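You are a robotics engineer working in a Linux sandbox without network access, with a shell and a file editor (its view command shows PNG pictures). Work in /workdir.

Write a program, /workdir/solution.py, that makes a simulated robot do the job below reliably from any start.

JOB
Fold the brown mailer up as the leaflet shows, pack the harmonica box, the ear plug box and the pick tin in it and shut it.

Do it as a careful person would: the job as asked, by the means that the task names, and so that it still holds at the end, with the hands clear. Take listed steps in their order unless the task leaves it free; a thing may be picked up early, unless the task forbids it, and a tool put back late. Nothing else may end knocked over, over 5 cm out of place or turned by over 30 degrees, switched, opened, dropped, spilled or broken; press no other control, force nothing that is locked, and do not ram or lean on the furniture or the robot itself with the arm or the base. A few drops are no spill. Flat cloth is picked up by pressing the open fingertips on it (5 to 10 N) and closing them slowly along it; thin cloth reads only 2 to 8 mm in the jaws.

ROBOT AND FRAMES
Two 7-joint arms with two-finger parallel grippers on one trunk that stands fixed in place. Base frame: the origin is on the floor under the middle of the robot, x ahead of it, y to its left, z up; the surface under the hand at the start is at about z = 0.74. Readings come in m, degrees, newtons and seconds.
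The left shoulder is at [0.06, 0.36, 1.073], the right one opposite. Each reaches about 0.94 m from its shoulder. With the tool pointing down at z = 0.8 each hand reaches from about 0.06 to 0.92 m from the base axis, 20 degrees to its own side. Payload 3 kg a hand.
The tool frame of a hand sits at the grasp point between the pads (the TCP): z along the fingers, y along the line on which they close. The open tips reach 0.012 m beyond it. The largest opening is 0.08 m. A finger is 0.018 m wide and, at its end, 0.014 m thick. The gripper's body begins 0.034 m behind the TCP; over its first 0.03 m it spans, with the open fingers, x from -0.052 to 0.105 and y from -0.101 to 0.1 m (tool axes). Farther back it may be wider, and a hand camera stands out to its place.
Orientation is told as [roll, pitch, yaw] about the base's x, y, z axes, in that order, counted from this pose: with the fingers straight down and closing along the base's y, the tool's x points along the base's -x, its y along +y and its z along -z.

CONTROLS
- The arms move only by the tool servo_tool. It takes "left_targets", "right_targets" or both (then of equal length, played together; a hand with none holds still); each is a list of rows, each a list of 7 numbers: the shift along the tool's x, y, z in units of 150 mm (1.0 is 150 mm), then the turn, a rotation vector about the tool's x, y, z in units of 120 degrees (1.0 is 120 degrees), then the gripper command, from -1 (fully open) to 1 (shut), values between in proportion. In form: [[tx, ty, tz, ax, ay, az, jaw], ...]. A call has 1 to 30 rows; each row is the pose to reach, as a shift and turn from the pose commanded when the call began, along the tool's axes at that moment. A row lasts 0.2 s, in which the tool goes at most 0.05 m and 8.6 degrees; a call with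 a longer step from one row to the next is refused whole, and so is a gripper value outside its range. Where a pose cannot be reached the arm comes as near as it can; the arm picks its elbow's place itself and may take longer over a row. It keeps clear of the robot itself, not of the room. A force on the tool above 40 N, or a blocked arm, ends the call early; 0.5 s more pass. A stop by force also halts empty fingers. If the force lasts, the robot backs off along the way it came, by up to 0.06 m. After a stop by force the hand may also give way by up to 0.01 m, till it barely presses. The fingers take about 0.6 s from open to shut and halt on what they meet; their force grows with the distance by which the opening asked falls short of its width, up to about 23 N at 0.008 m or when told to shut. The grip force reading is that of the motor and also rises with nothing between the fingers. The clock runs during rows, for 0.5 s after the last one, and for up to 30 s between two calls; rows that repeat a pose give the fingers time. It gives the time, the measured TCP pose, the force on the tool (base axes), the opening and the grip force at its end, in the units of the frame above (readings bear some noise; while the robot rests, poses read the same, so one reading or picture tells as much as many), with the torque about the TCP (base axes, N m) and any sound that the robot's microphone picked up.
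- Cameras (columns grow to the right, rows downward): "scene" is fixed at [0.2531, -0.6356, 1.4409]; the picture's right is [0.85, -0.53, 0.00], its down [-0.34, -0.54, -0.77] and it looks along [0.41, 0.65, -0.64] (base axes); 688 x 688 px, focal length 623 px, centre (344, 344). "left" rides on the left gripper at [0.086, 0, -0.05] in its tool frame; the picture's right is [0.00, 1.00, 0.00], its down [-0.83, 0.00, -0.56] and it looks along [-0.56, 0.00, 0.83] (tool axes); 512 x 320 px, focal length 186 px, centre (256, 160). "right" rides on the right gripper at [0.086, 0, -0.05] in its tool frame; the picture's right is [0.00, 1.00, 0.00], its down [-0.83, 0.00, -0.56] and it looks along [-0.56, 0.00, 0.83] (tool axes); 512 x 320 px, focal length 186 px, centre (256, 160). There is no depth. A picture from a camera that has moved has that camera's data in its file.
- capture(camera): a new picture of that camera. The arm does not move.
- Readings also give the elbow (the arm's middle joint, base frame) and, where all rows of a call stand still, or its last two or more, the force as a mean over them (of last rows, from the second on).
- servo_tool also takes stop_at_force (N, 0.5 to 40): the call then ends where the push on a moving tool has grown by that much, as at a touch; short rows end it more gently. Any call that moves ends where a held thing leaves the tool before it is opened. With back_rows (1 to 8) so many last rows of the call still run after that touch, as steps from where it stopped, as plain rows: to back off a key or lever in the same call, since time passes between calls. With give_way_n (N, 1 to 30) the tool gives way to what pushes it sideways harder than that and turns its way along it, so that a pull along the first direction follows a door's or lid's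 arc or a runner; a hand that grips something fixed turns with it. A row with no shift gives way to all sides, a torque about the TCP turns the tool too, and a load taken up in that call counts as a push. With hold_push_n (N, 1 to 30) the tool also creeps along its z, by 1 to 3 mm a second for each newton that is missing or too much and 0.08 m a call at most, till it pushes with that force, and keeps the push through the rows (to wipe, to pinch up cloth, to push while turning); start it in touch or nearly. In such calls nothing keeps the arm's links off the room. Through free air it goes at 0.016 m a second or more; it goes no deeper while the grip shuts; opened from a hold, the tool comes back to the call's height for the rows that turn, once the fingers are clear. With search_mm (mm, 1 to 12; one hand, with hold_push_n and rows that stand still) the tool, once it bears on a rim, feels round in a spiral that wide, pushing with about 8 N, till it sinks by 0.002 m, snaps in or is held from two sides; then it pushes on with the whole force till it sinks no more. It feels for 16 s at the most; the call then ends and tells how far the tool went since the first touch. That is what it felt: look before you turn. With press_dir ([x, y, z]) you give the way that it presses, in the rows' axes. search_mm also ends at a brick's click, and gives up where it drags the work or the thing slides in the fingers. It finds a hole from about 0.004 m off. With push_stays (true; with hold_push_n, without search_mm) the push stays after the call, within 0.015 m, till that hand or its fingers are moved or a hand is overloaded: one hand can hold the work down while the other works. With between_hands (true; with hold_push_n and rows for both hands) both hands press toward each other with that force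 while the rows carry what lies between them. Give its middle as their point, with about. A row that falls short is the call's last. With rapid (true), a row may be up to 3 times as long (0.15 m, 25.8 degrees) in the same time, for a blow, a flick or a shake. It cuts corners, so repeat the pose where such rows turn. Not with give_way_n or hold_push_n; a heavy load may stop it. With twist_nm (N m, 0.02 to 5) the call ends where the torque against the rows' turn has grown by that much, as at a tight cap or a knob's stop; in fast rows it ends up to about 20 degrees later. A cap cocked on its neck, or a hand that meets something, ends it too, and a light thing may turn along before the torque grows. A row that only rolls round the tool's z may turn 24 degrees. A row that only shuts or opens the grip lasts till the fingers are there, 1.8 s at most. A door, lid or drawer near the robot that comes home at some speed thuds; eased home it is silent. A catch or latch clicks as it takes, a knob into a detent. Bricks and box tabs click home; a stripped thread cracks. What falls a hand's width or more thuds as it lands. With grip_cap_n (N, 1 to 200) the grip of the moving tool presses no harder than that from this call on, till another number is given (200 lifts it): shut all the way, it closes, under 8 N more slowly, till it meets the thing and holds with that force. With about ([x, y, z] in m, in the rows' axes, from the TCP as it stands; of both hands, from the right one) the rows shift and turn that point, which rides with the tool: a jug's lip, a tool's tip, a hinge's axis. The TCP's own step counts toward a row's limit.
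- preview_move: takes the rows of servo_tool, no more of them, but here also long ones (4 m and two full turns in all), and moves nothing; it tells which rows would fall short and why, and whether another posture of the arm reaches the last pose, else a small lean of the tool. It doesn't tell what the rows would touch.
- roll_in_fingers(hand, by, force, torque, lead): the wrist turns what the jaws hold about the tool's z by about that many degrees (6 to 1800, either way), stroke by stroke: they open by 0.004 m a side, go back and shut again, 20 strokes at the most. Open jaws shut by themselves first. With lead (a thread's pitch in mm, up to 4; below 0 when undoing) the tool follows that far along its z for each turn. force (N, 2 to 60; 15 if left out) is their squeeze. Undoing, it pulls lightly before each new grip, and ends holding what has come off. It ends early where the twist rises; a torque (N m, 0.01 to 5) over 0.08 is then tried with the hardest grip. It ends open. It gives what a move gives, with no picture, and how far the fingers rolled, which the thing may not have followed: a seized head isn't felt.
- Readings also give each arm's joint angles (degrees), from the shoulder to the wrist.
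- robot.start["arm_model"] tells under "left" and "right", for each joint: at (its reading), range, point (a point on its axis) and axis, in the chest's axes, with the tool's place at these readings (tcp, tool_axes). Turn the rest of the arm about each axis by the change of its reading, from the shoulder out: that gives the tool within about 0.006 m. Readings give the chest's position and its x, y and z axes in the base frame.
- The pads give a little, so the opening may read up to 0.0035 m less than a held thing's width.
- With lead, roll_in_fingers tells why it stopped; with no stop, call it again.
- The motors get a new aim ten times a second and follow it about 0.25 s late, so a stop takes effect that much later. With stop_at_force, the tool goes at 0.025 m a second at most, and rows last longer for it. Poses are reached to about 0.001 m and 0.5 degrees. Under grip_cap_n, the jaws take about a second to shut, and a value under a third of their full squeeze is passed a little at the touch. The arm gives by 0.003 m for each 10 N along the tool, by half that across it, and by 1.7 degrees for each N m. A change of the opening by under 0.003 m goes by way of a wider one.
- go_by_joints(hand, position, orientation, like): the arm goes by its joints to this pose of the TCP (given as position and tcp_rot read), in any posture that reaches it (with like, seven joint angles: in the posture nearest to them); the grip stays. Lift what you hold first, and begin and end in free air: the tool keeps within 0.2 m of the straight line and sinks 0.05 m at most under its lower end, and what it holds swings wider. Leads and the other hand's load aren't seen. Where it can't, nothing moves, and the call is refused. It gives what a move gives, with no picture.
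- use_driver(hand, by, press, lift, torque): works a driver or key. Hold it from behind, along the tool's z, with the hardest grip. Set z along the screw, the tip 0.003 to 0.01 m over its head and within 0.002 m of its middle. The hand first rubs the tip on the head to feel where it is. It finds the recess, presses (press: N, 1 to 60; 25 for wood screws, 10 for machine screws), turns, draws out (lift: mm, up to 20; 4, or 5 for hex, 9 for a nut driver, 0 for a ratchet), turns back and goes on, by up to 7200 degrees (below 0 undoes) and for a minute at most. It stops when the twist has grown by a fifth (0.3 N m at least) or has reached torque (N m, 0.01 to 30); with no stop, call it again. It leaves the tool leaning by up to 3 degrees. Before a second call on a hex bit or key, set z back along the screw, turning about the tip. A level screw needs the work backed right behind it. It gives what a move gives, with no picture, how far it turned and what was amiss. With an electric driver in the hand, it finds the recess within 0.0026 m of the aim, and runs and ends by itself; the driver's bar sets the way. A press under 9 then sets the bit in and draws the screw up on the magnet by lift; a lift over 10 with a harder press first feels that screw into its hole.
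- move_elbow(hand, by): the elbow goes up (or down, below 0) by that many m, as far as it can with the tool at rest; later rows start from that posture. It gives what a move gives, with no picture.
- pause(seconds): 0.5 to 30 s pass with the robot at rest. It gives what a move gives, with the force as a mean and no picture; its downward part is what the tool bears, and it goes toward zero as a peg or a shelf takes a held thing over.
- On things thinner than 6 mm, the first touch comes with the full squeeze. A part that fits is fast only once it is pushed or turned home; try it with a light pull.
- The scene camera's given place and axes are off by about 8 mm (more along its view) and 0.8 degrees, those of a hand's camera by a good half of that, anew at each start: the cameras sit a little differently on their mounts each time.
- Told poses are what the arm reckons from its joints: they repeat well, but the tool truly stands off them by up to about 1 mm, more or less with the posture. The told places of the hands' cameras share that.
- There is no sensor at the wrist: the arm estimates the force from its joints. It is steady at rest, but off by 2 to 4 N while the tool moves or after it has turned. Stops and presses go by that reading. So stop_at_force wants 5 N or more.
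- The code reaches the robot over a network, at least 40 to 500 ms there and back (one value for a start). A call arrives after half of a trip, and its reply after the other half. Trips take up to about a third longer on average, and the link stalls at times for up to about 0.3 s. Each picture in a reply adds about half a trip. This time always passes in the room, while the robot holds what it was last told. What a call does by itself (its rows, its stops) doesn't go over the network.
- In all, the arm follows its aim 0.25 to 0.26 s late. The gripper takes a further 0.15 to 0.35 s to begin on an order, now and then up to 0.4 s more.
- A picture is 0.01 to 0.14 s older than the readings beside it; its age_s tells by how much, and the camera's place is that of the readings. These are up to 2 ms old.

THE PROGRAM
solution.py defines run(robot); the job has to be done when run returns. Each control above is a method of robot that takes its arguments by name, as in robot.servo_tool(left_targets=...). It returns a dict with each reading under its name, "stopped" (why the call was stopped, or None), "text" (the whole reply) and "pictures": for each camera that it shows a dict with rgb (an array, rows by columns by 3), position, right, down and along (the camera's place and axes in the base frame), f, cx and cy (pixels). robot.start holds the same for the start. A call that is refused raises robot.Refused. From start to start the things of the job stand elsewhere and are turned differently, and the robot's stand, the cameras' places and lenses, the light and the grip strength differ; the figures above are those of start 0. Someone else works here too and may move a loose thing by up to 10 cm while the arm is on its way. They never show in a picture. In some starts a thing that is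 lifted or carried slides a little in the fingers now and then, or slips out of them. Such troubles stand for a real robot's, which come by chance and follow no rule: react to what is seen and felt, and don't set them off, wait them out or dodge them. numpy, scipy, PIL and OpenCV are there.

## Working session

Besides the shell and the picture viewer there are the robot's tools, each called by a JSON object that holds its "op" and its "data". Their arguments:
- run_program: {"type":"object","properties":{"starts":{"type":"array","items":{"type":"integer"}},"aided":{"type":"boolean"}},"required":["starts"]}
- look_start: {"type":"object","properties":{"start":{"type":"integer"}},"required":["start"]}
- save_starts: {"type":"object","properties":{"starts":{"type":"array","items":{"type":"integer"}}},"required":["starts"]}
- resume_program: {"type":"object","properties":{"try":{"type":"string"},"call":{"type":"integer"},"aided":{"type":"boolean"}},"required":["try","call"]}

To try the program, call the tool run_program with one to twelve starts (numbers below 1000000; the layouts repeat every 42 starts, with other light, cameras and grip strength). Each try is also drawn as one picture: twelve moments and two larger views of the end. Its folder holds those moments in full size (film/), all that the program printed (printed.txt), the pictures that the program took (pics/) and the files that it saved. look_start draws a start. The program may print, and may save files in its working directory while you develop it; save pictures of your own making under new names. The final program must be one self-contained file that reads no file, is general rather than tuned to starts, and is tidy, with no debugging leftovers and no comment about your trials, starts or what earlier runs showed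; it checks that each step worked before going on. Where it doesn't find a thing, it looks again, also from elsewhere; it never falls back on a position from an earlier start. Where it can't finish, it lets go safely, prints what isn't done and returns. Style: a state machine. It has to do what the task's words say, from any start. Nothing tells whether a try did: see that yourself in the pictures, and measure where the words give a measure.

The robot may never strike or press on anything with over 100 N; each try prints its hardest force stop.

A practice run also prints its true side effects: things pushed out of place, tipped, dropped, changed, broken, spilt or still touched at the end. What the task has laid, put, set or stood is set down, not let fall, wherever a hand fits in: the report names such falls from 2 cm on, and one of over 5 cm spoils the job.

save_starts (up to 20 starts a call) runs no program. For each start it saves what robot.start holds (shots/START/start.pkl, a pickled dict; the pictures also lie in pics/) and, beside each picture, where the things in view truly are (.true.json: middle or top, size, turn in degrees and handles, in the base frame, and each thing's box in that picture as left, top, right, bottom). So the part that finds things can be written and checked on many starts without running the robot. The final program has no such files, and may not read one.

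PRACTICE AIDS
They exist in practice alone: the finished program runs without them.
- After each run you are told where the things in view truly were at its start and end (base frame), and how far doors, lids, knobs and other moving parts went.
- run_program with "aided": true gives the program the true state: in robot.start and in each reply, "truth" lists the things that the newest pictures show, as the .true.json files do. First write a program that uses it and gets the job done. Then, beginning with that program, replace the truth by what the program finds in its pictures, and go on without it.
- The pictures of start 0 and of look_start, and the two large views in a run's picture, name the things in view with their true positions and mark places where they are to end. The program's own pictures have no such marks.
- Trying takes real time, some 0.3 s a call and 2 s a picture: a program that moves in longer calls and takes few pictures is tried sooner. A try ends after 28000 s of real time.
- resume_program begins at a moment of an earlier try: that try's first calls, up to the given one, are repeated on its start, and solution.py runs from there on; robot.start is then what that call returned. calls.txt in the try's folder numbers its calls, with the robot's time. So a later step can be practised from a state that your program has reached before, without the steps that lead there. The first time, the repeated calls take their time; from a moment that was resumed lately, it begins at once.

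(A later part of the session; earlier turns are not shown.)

```bash
cd /workdir && grep -E "DROP|IN BOX|AGAIN|NOTE|None|Stopped|END" runs/065_start206/log.txt | cut -c1-150 | head -50
```

```text
  DROPPED ear plug box -27 13 37 yaw 86.0 tilt 90
  IN BOX ear plug box True -27 13 37 yaw 86.0 tilt 90
  DROPPED pick tin -128 59 8 yaw -8.0 tilt 0
  IN BOX pick tin False -128 59 8 yaw -8.0 tilt 0
  AGAIN pack the pick tin False
  AGAIN pack the pick tin False
  IN BOX pick tin True -8 -29 11 yaw -88.0 tilt 0
  DROPPED harmonica box -53 2 85 yaw -166.0 tilt 3
  IN BOX harmonica box False -53 2 85 yaw -166.0 tilt 3
  AGAIN pack the harmonica box False
  thing harmonica box None true 474 148 825 -166 3
  thing harmonica box None true 474 148 825 -166 3
  thing harmonica box None true 474 148 825 -166 3
  thing harmonica box None true 474 148 825 -166 3
  thing harmonica box None true 474 148 825 -166 3
  IN BOX harmonica box False -53 2 85 yaw -166.0 tilt 3
  AGAIN pack the harmonica box False
  thing harmonica box None true 474 148 825 -166 3
  thing harmonica box None true 474 148 825 -166 3
  thing harmonica box None true 474 148 825 -166 3
  thing harmonica box None true 474 148 825 -166 3
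  IN BOX harmonica box False -53 2 85 yaw -166.0 tilt 3
  AGAIN pack the harmonica box False
  thing harmonica box None true 474 148 825 -166 3
  thing harmonica box None true 474 148 825 -166 3
  thing harmonica box None true 474 148 825 -166 3
  thing harmonica box None true 474 148 825 -166 3
  IN BOX harmonica box False -53 2 85 yaw -166.0 tilt 3
  AGAIN pack the harmonica box False
  thing harmonica box None true 474 148 825 -166 3
  thing harmonica box None true 474 148 825 -166 3
  thing harmonica box None true 474 148 825 -166 3
  thing harmonica box None true 474 148 825 -166 3
  IN BOX harmonica box False -53 2 85 yaw -166.0 tilt 3
  AGAIN pack the harmonica box False
  thing harmonica box None true 474 148 825 -166 3
  thing harmonica box None true 474 148 825 -166 3
  thing harmonica box None true 474 148 825 -166 3
  thing harmonica box None true 474 148 825 -166 3
  IN BOX harmonica box False -53 2 85 yaw -166.0 tilt 3
  AGAIN pack the harmonica box False
  thing harmonica box None true 474 148 825 -166 3
  thing harmonica box None true 474 148 825 -166 3
  thing harmonica box None true 474 148 825 -166 3
  thing harmonica box None true 474 148 825 -166 3
  IN BOX harmonica box False -53 2 85 yaw -166.0 tilt 3
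  AGAIN pack the harmonica box False
  thing harmonica box None true 474 148 825 -166 3
  thing harmonica box None true 474 148 825 -166 3
  thing harmonica box None true 474 148 825 -166 3
```

```bash
cd /workdir && cat dev/build.sh && sh dev/build.sh && wc solution.py && awk 'length>100' solution.py | wc -l && grep -n -i -E "truth|debug|pickle|open\(|trial|start [0-9]" solution.py | head -20; ls runs | tail -5
```

```text
cd /workdir; cat src/*.py > solution.py; [ "$1" = dbg ] && cat dev/dbg.py >> solution.py; [ -n "$2" ] && echo "$2" >> solution.py; python3 -m py_compile solution.py && wc -l solution.py; rm -rf __pycache__
1710 solution.py
 1710  9801 84057 solution.py
0
061_start207
062_start204
063_start204
064_start182
065_start206
```

```bash
cd /workdir && sed -n 1,520p solution.py
```

```text
"""Fold the brown mailer, pack the three things in it and shut it.

Lengths are in mm and angles in degrees.  The mailer's own frame lies on the table under the
middle of its floor: X points to the lid, Y to the left.  A side is +1 (left) or -1 (right).
"""
import re
from collections import Counter, namedtuple
from contextlib import suppress
from functools import partial
from itertools import cycle

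import cv2
import numpy as np
from scipy.linalg import block_diag
from scipy.optimize import least_squares
from scipy.spatial.transform import Rotation

TABLE = 740.0
HANDS = ('left', 'right')
LEFT, RIGHT = 1, -1
UP = (0, 0, 1)
DOWN = np.diag([-1.0, 1.0, -1.0])       # tool axes with the fingers straight down
TIP = np.array([0.0, 0.0, 12.0])        # middle of the fingertips in the tool frame


# ---------------------------------------------------------------- geometry

def sind(a):
    return np.sin(np.radians(a))


def cosd(a):
    return np.cos(np.radians(a))


def unit(a):
    return np.array([cosd(a), sind(a)])


def wrap(a, middle=0.0, period=360.0):
    return (a - middle + period / 2) % period - period / 2 + middle


def turn_by(vector):
    return cv2.Rodrigues(np.radians(np.asarray(vector, float)))[0]


def turn_of(matrix):
    return Rotation.from_matrix(matrix).as_rotvec(degrees=True)


def rx(a):
    return turn_by((a, 0, 0))


def ry(a):
    return turn_by((0, a, 0))


def rz(a):
    return turn_by((0, 0, a))


def span(a, b, step):
    """Values from a to b, both included, at most step apart."""
    return np.linspace(a, b, 2 + int(abs(b - a) / step))


def corners(low, high):
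    return np.array([(x, y, z) for x in (low[0], high[0]) for y in (low[1], high[1])
                     for z in (low[2], high[2])], float)


def hand_on(side):
    return 'left' if side == LEFT else 'right'


def hand_boxes(gap):
    """The hand as boxes (low and high corner) in its tool frame; the first four are fingers."""
    g = gap / 2
    return np.array([
        [(-9, g, -7), (9, g + 14, 12)], [(-9, -g - 14, -7), (9, -g, 12)],
        [(-11, g + 5, -36), (11, g + 26, -7)], [(-11, -g - 26, -36), (11, -g - 5, -7)],
        [(-24, -103, -108), (24, 103, -34)],        # body
        [(-52, -16, -86), (-24, 16, -45)],          # block behind the body
        [(67, -14, -69), (105, 14, -31)],           # camera
        [(-22, -88, -140), (22, 0, -108)],          # handle on the last link
        [(-44, -44, -290), (44, 44, -108)]], float)  # last link


# ---------------------------------------------------------------- the mailer

Panel = namedtuple('Panel', 'parent crease outline')


def both_halves(half):
    return half + [(x, -y) for x, y in half[::-1]]


def blank_panels():
    """The flat blank.  A panel folds up by a right-handed turn about its crease."""
    panels = {
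        'floor': Panel(None, None, both_halves([(-49, 88.2), (49, 88.2)])),
        'front': Panel('floor', [(-49, -84.8), (-49, 84.8)], both_halves(
            [(-111.3, 3), (-116, 9.3), (-122.1, 11), (-122.1, 84.8), (-49, 84.8)])),
        'back': Panel('floor', [(49, 84.8), (49, -84.8)],
                      both_halves([(49, 84.8), (122.1, 84.8)])),
        'lid': Panel('back', [(122.1, 77.2), (122.1, -77.2)],
                     both_halves([(122.1, 77.2), (216.6, 77.2)])),
        'flap': Panel('lid', [(216.6, 72), (216.6, -72)],
                      both_halves([(216.6, 72), (257, 72), (267, 70), (275, 65), (280, 57),
                                   (282, 47)]))}
    ear = [(52.5, 84.8), (52.5, 125), (56, 129), (104, 129), (118.4, 104), (119.5, 84.8)]
    left_side = {
        'front ear': ('front', 84.8, -119.5, -52.5, [(-x, y) for x, y in ear[::-1]]),
        'back ear': ('back', 84.8, 52.5, 119.5, ear),
        'wing': ('lid', 77.2, 126, 209, [(125.5, 77.2), (132, 100), (145.5, 121), (164.5, 140.3),
                                         (186.3, 140.3), (208.3, 77.2)]),
        'outer': ('floor', 88.2, -49, 49,
                  [(-50.5, 88.2), (-50.5, 161.3), (50.5, 161.3), (50.5, 88.2)]),
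        'top': ('outer', 161.3, -46, 46, [(-46, 161.3), (-46, 168.1), (46, 168.1), (46, 161.3)]),
        'inner': ('top', 168.1, -46, 46,
                  [(-46, 168.1), (-43, 238.8), (-11, 238.8), (-9, 242), (9, 242), (11, 238.8),
                   (43, 238.8), (46, 168.1)])}
    for side in (LEFT, RIGHT):
        for name, (parent, y, x0, x1, outline) in left_side.items():
            prefix = hand_on(side) + ' '
            panels[prefix + name] = Panel(parent if parent in panels else prefix + parent,
                                          [(x0, side * y), (x1, side * y)][::side],
                                          [(px, side * py) for px, py in outline][::side])
    return panels


PANELS = blank_panels()
NAMES = list(PANELS)
SLOTS = [[(x, side * y) for x, y in ((-11, 79.2), (11, 79.2), (11, 83.6), (-11, 83.6))][::side]
         for side in (LEFT, RIGHT)]
POSE = ['x', 'y', 'yaw', 'tilt']        # tilt: the floor rocks up about its front crease


class Blank:
    """Which panel covers each spot of the flat blank, and points along its cuts and creases."""
    SCALE, BORDER = 4, 300

    def __init__(self):
        self.map = np.full((2 * self.SCALE * self.BORDER,) * 2, 255, np.uint8)
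        loops = [(i, panel.outline) for i, panel in enumerate(PANELS.values())]
        for label, loop in loops + [(255, slot) for slot in SLOTS]:
            cells = np.round((np.array(loop)[:, ::-1] + self.BORDER) * self.SCALE)
            cv2.fillPoly(self.map, [cells.astype(np.int32)], label)
        rows = []
        for i, loop in loops + [(0, slot) for slot in SLOTS]:
            for a, b in zip(loop, loop[1:] + loop[:1]):
                for p, along in self.points_on(a, b):
                    if self.panel_at(p + 0.8 * np.array([-along[1], along[0]])) == 255:
                        rows += [(i, 0, *p, z, *along, 0) for z in (-1.5, 1.5)]
        for i, panel in list(enumerate(PANELS.values()))[1:]:
            for p, along in self.points_on(*panel.crease):
                rows += [(i, 1, *p, z, *along, 0) for z in (-1.5, 1.5)]
        rows = np.array(rows)
        self.panel, self.on_crease = rows[:, 0].astype(int), rows[:, 1] > 0
        self.points, self.along = rows[:, 2:5], rows[:, 5:]
        self.across = np.cross([0, 0, 1], self.along)

    @staticmethod
    def points_on(a, b, step=5.0):
        a, b = np.array(a, float), np.array(b, float)
        length = np.linalg.norm(b - a)
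        count = int(round(length / step))
        return [(a + (b - a) * (k + 0.5) / count, (b - a) / length) for k in range(count)]

    def panel_at(self, p):
        cell = np.clip(np.round((p + self.BORDER) * self.SCALE), 0, len(self.map) - 1).astype(int)
        return self.map[cell[..., 0], cell[..., 1]]

    @staticmethod
    def frames(state):
        """Turn and shift of each panel, from the flat blank to the base frame."""
        turns = [rz(state['yaw']) @ ry(-state['tilt'])]
        shifts = [(state['x'], state['y'], TABLE + 1.5) + 49 * (turns[0] - rz(state['yaw']))[:, 0]]
        for name in NAMES[1:]:
            parent = NAMES.index(PANELS[name].parent)
            a, b = (np.array([*end, 0.0]) for end in PANELS[name].crease)
            turns.append(turns[parent] @ turn_by(np.sign(b - a) * state[name]))
            shifts.append(shifts[parent] + (turns[parent] - turns[-1]) @ a)
        return np.array(turns), np.array(shifts)

    def edges(self, state):
        """The edge points and their directions in the base frame, and which of them are sharp."""
        turns, shifts = self.frames(state)
        fold = np.array([0.0] + [state[name] for name in NAMES[1:]])[self.panel]
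        half = np.clip(fold, -130, 130) / 2 * self.on_crease
        depth = self.points[:, 2] / np.where(self.points[:, 2] * half > 0, cosd(half), 1)
        flat = self.points + self.across * (depth * sind(half))[:, None]
        flat[:, 2] = depth * cosd(half)
        return (np.einsum('nij,nj->ni', turns[self.panel], flat) + shifts[self.panel],
                np.einsum('nij,nj->ni', turns[self.panel], self.along),
                ~self.on_crease | (abs(fold) > 25))

    def hides(self, state, eye, points):
        """Which of the points the card hides from the eye."""
        hidden = np.zeros(len(points), bool)
        for i, (turn, shift) in enumerate(zip(*self.frames(state))):
            e, p = (eye - shift) @ turn, (points - shift) @ turn
            behind = p[:, 2] * e[2] < 0
            p = p[behind]
            crossing = p + (e - p) * (p[:, 2] / (p[:, 2] - e[2]))[:, None]
            hidden[behind] |= self.panel_at(crossing[:, :2]) == i
        return hidden


BLANK = Blank()


# ---------------------------------------------------------------- seeing

MOUNT = {hand: [f'{hand} camera {k}' for k in ('x', 'y', 'z', 'rx', 'ry', 'rz')] for hand in HANDS}
MOUNTS = MOUNT['left'] + MOUNT['right']
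MOUNT_DOUBT = np.diag(np.square((3.5, 3.5, 8, 0.4, 0.4, 0.4) * 2))
# Brightness, warmth and yellowness of a log colour, each scaled to the grain of a picture.
CHANNELS = np.float32([[15, 15, 15], [80, 0, -80], [-73, 140, -67]])
CARD_COLOUR = np.array([1.27, 1.0, 0.705])
Fit = namedtuple('Fit', 'merit quality state')


class View:
    """A picture from a hand camera, with the places of both hands at that moment."""

    def __init__(self, hand, picture, hands):
        self.hand, self.hands = hand, hands
        self.rgb = np.asarray(picture['rgb'])
        self.eye = np.array(picture['position']) * 1000
        self.axes = np.array([picture[k] for k in ('right', 'down', 'along')]).T
        self.focal, self.middle = picture['f'], np.array([picture['cx'], picture['cy']]) - 0.5
        self.size = np.array(self.rgb.shape[1::-1])
        self.colour = cv2.GaussianBlur(self.rgb.astype(np.float32), (0, 0), 0.6) + 8

    def camera(self, state):
        """Place and axes, corrected by what is known of the camera's mount."""
        fix = np.array([state[k] for k in MOUNT[self.hand]])
        return self.eye + self.axes @ fix[:3], self.axes @ turn_by(fix[3:])

    def project(self, state, points):
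        eye, axes = self.camera(state)
        p = (points - eye) @ axes
        return self.middle + self.focal * p[..., :2] / np.maximum(p[..., 2:], 1e-3)

    def shows(self, state, points):
        """Which of the points lie in the picture and not behind a hand."""
        eye, axes = self.camera(state)
        pixel = self.project(state, points)
        seen = ((pixel > 4) & (pixel < self.size - 5)).all(1) & ((points - eye) @ axes[:, 2] > 25)
        for hand, (tcp, tool, gap) in self.hands.items():
            e, ray = (eye - tcp) @ tool, (points[seen] - eye) @ tool + 1e-9
            boxes = hand_boxes(gap)[:4 if hand == self.hand else None] + [[-3], [3]]
            reach = (boxes[:, :, None] - e) / ray
            enter, leave = reach.min(1).max(2), reach.max(1).min(2)
            seen[seen] = ~((enter < leave) & (enter < 1) & (leave > 0)).any(0)
        return seen

    def sample(self, image, state, points):
        """The values of an image of this view at those of the points that it shows."""
        column, row = np.round(self.project(state, points[self.shows(state, points)])).astype(int).T
        return image[row, column]

    def white_balance(self, state):
        """Gains that take out this camera's colour cast, judged by the flat blank."""
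        middle = np.array([(x, y, 3) for x in range(-110, 260, 10) for y in range(-60, 61, 10)])
        points = middle @ rz(state['yaw']).T + (state['x'], state['y'], TABLE)
        card = np.median(self.sample(self.rgb, state, points), 0)
        return np.float32(CARD_COLOUR * card[1] / card)

    def coloured(self, state, hues):
        """Where the picture has a hue within that range."""
        balanced = (self.colour - 8) * state.get(self.hand + ' white', 1)
        hue, saturation, _ = cv2.split(cv2.cvtColor(balanced, cv2.COLOR_RGB2HSV))
        mask = (wrap(hue, 120) > hues[0]) & (wrap(hue, 120) < hues[1]) & (saturation > 0.2)
        return cv2.morphologyEx(mask.astype(np.uint8), cv2.MORPH_CLOSE, np.ones((5, 5)))

    def steps_near(self, pixel, tangent, reach=30):
        """Sharp colour steps beside edge points: offsets in pixels, and strengths from 0 to 1."""
        normal = tangent[:, ::-1] * [-1, 1]
        offsets = np.arange(-reach - 2, reach + 3)
        grid = (pixel[:, None, None] + normal[:, None, None] * offsets[:, None, None]
                + tangent[:, None, None] * np.linspace(-3, 3, 5)[:, None]).astype(np.float32)
        patch = cv2.remap(self.colour, grid.reshape(len(pixel), -1, 2), None, cv2.INTER_LINEAR,
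                          borderMode=cv2.BORDER_REPLICATE).reshape(*grid.shape[:3], 3)
        line = patch.mean(2)
        level = cv2.blur(line, (7, 1))[:, 1:-1]
        across = np.linalg.norm(((line[:, 2:] - line[:, :-2]) / level) @ CHANNELS.T, axis=2)
        along = np.linalg.norm(((patch[:, 1:-1, -1] - patch[:, 1:-1, 0]) / level) @ CHANNELS.T,
                               axis=2) / 3
        before, here, after = across[:, :-2], across[:, 1:-1], across[:, 2:]
        floor = cv2.erode(across, np.ones((1, 7))) + 0.7 * along
        height = np.maximum(across - floor, 0)[:, 1:-1] * ((here > before) & (here >= after))
        shift = 0.5 * (after - before) / np.maximum(2 * here - before - after, 1e-3)
        rival = 0.3 * cv2.dilate(height, np.ones((1, 9))) + 2.0
        strength = height ** 2 / (height ** 2 + rival ** 2)
        best = np.argsort(-strength, axis=1)[:, :10]
        return (np.take_along_axis(offsets[2:-2] + np.clip(shift, -0.5, 0.5), best, 1),
                np.take_along_axis(strength, best, 1))


def edge_evidence(views, state, keys):
    """For each edge point in view: how the keys move it, and the steps beside it."""
    points, along, sharp = BLANK.edges(state)
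    nudged = [{**state, key: state[key] + 0.1} for key in keys]
    moved = [points if 'camera' in key else BLANK.edges(other)[0]
             for key, other in zip(keys, nudged)]
    parts = [(np.zeros((0, len(keys))), np.zeros((0, 10)), np.zeros((0, 10)))]
    for view in views:
        seen = sharp & view.shows(state, points)
        seen[seen] = ~BLANK.hides(state, view.camera(state)[0], points[seen])
        pixel = view.project(state, points)
        tangent = view.project(state, points + along) - pixel
        length = np.linalg.norm(tangent, axis=1, keepdims=True)
        seen &= length[:, 0] > 0.2
        if seen.any():
            pixel, tangent = pixel[seen], tangent[seen] / length[seen]
            normal = tangent[:, ::-1] * [-1, 1]
            slope = [((view.project(other, p[seen]) - pixel) * normal).sum(1) / 0.1
                     for other, p in zip(nudged, moved)]
            parts.append((np.reshape(slope, (len(keys), len(pixel))).T,
                          *view.steps_near(pixel, tangent)))
    return [np.concatenate(part) for part in zip(*parts)]


def fit_mailer(views, guess, doubt):
    """Match the model's edges to the pictures.  doubt tells how far each value may be off.

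    The cameras' mounts are refined along with them.
    """
    keys = list(doubt) + MOUNTS
    covariance = block_diag(np.diag(np.square(list(doubt.values()))), guess['mount doubt'])
    trust, prior = np.linalg.inv(covariance), np.array([guess[key] for key in keys])
    state, values = dict(guess), prior.copy()
    starts = np.random.default_rng(0).multivariate_normal(0 * prior, 1.5 * covariance, 12)
    starts[0] = 0
    for blur in (0.6, 0.2, 0.05):
        slope, offset, strength = edge_evidence(views, state, keys)
        spread = (slope @ covariance * slope).sum(1)
        results = []
        for step in starts:
            for width in blur * 0.7 ** np.arange(10):
                variance = (0.6 + width ** 2 * spread)[:, None]
                near = strength * np.exp(-0.5 * (offset - (slope @ step)[:, None]) ** 2 / variance)
                weight = 0.15 * near / (near.sum(1, keepdims=True) + 0.25) / variance
                normal = (slope.T * weight.sum(1)) @ slope + trust
                step = np.linalg.solve(normal, slope.T @ (weight * offset).sum(1)
                                       + trust @ (prior - values))
            change = values + step - prior
            results.append((near.max(1, initial=0).sum() - change @ trust @ change, step, normal))
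        _, step, normal = max(results, key=lambda result: result[0])
        values += step
        state.update(zip(keys, values))
        starts = starts[:4] * 0.4
    state['mount doubt'] = np.linalg.inv(normal)[len(doubt):, len(doubt):] + MOUNT_DOUBT / 300
    _, offset, strength = edge_evidence(views, state, [])
    backed = (strength * np.exp(-0.5 * (offset / 1.2) ** 2)).max(1, initial=0)
    return Fit((backed - 0.25).sum(), backed.sum() / (len(backed) + 20), state)


def best_of(fits, head_start=0.0):
    """The best fit; the first one, which is the expected one, may be given a head start."""
    return max(fits, key=lambda fit: fit.merit + head_start * (fit is fits[0]))


CELL = 4.0
GRID_X, GRID_Y = np.arange(60, 1200, CELL), np.arange(-560, 760, CELL)
LEAFLET_SLOPE = 0.53
Thing = namedtuple('Thing', 'size bevel hues')
THINGS = {'ear plug box': Thing((68, 48, 18), 0, [(95, 175)]),
          'pick tin': Thing((61, 37, 17), 4, [(-15, 12), (-15, 14)]),
          'harmonica box': Thing((106, 32, 22), 0, [(205, 255), (212, 255), (215, 255)])}


def yellow_slopes(views, state):
    """A map of the table plane, seen from above: the way in which it gets more like the wood."""
    ground = np.stack(np.meshgrid(GRID_X, GRID_Y, [TABLE + 1.5], indexing='ij'), -1)[:, :, 0]
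    total, count = 0.0, 0.0
    for view in views:
        pixel = view.project(state, ground).astype(np.float32)
        yellow = np.log(cv2.remap(view.colour, pixel, None, cv2.INTER_LINEAR) + 1) @ CHANNELS[2]
        slope = np.dstack(np.gradient(cv2.GaussianBlur(yellow, (0, 0), 1.2)))
        seen = view.shows(state, ground[::3, ::3].reshape(-1, 3)).reshape(len(GRID_X[::3]), -1)
        seen = cv2.erode(cv2.resize(seen.astype(np.float32), yellow.shape[::-1]), np.ones((5, 5)))
        total += seen[..., None] * slope / (np.linalg.norm(slope, axis=2, keepdims=True) + 0.4)
        count += seen[..., None]
    return (total / np.maximum(count, 1)).astype(np.float32)


def blank_candidates(slopes, count=3):
    """The poses at which the flat blank's outline suits the map best."""
    half = 72
    cells = np.stack(np.meshgrid(*[np.arange(-half, half + 1) * CELL] * 2, indexing='ij'), -1)
    found = []
    for yaw in range(-120, 240, 4):
        card = BLANK.panel_at(cells @ rz(yaw)[:2, :2]) < 255
        outward = -np.dstack(np.gradient(cv2.GaussianBlur(card.astype(np.float32), (0, 0), 1.5)))
        _, score, _, (j, i) = cv2.minMaxLoc(cv2.matchTemplate(slopes, outward, cv2.TM_CCORR))
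        found.append((score, {'x': GRID_X[i + half], 'y': GRID_Y[j + half], 'yaw': float(yaw)}))
    peaks = [b for a, b, c in zip(found[-1:] + found, found, found[1:] + found)
             if a[0] < b[0] >= c[0]]
    return [pose for _, pose in sorted(peaks, key=lambda peak: -peak[0])[:count]]


def table_corner(slopes, state):
    """Where the table's front edge (x) and its left edge (y) run, around the mailer."""
    rise = slopes[:, GRID_Y < state['y'] + 200, 0].sum(1)
    front = GRID_X[np.argmax(rise * (GRID_X < state['x']))]
    fall = -slopes[(GRID_X > front) & (GRID_X < front + 550), :, 1].sum(0)
    return np.array([front, GRID_Y[np.argmax(fall * (GRID_Y > state['y']))]])


def leaflet_corner(views, state, table):
    """The left end of the foot of the pale leaflet that leans at the back of the table."""
    spots = np.array([(*(table + (x, -y)), TABLE)
                      for x in range(260, 440, 4) for y in range(330, 600, 4)])
    rim = np.array([[(0, -2 * d, 0), (LEAFLET_SLOPE * d, 0, d)] for d in range(5, 80, 5)])
    inward, score = np.array([(4, 0, 6), (0, -6, 0)]), 0.0
    for view in views:
        pale = np.minimum(view.colour[..., 2] / view.colour[..., 0], 0.8)
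        for sign in (1, -1):
            pixel = view.project(state, spots[:, None] + (rim + sign * inward).reshape(-1, 3))
            score += sign * cv2.remap(pale, pixel.astype(np.float32), None, cv2.INTER_LINEAR,
                                      borderMode=cv2.BORDER_REPLICATE).sum(1)
    return spots[np.argmax(score), :2]


def thing_corners(name, pose, base=0.0):
    (length, width, height), bevel, _ = THINGS[name]
    box = np.vstack([corners((-x, -y, 0), (x, y, height))
                     for x, y in np.array([length, width]) / 2 - np.eye(2) * bevel])
    return box @ rz(pose[2]).T + (pose[0], pose[1], TABLE + base)


def find_thing(view, state, name, base=0.0):
    """x, y and yaw of a thing that lies flat at that height, from the outline of its colour."""
    length, width, height = THINGS[name].size
    ways = unit(np.arange(0, 360, 10))
    eye, axes = view.camera(state)
    best, least = None, 0.06
    for hues in THINGS[name].hues:
        mask = view.coloured(state, hues)
        for contour in cv2.findContours(mask, cv2.RETR_EXTERNAL, cv2.CHAIN_APPROX_SIMPLE)[0]:
            hull = cv2.convexHull(contour)[:, 0]
            rays = np.c_[(hull - view.middle) / view.focal, np.ones(len(hull))] @ axes.T
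            if cv2.contourArea(hull) < 150 or rays[:, 2].max() > -0.1:
                continue
            top = eye + rays * (TABLE + base + 0.7 * height - eye[2]) / rays[:, 2:]
            middle, sides, angle = cv2.minAreaRect(top[:, :2].astype(np.float32))
            if not (0.7 < max(sides) / length < 1.6 and 0.7 < min(sides) / width < 2.2):
                continue
            extent = (hull @ ways).max(0)

            def misfit(pose):
                pixel = view.project(state, thing_corners(name, pose, base))
                gaps = (pixel @ ways).max(0) - extent
                return gaps - np.clip(gaps.mean(), 0, 2.5)      # colour ends short of the edge

            fit = least_squares(misfit, [*middle, angle + 90 * (sides[1] > sides[0])], method='lm')
            error = np.sqrt(np.mean(fit.fun ** 2) / cv2.contourArea(hull))
            if error < least:
                best, least = fit.x, error
    return best


# ---------------------------------------------------------------- moving

class Trouble(Exception):
    """The job cannot go on."""


# A waypoint: place of the TCP, tool axes and jaw gap (None keeps them), then its pace: at most
# step mm and turn degrees a row, in at least so many rows.
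Way = namedtuple('Way', 'place axes gap step turn rows', defaults=(None, None, None, 40, 8, 1))
RIGHT_SHOULDER, RIGHT_REACH = np.array([60.0, -360.0]), 785.0
MIDDLE_YAW = {'left': -65, 'right': 80}
POSE_NOISE = np.diag([0.55 ** 2] * 3 + [np.radians(0.15) ** 2] * 3)


def lean_and_yaw(hand, axes):
    """Tool axes as two angles of lean and a yaw within the range of that hand's wrist."""
    up = -axes[:, 2]
    hinge = np.cross((0, 0, 1), up)
    size = np.linalg.norm(hinge) + 1e-12
    lean = hinge / size * np.degrees(np.arctan2(size, up[2]))
    level = turn_by(-lean) @ axes @ DOWN
    yaw = np.degrees(np.arctan2(level[1, 0], level[0, 0]))
    return np.array([lean[0], lean[1], wrap(yaw, MIDDLE_YAW[hand])])


def axes_between(hand, start, end, count):
    path = np.linspace(lean_and_yaw(hand, start), lean_and_yaw(hand, end), count + 1)
    return [turn_by((a, b, 0)) @ rz(yaw) @ DOWN for a, b, yaw in path]


class Arms:
    """Plays waypoints on the robot and keeps track of the poses that it was told."""

    def __init__(self, robot):
        self.robot, self.reading = robot, dict(robot.start)
        self.aim, self.aim_doubt, self.clicks = {}, {}, 0
        for hand in HANDS:
            self.aim[hand] = Way(gap=min(self.width(hand), 80))
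            self.adopt_measured_pose(hand)

    def pose(self, hand):
        turn = Rotation.from_euler('xyz', self.reading[hand + '_tcp_rot'], degrees=True)
        return np.array(self.reading[hand + '_position']) * 1000, turn.as_matrix() @ DOWN

    def width(self, hand):
        return self.reading[hand + '_grip_width'] * 1000

    def lag(self, hand):
        """How far the hand has given way to what it touches."""
        return self.pose(hand)[0] - self.aim[hand].place

    def call(self, control, **arguments):
        try:
```

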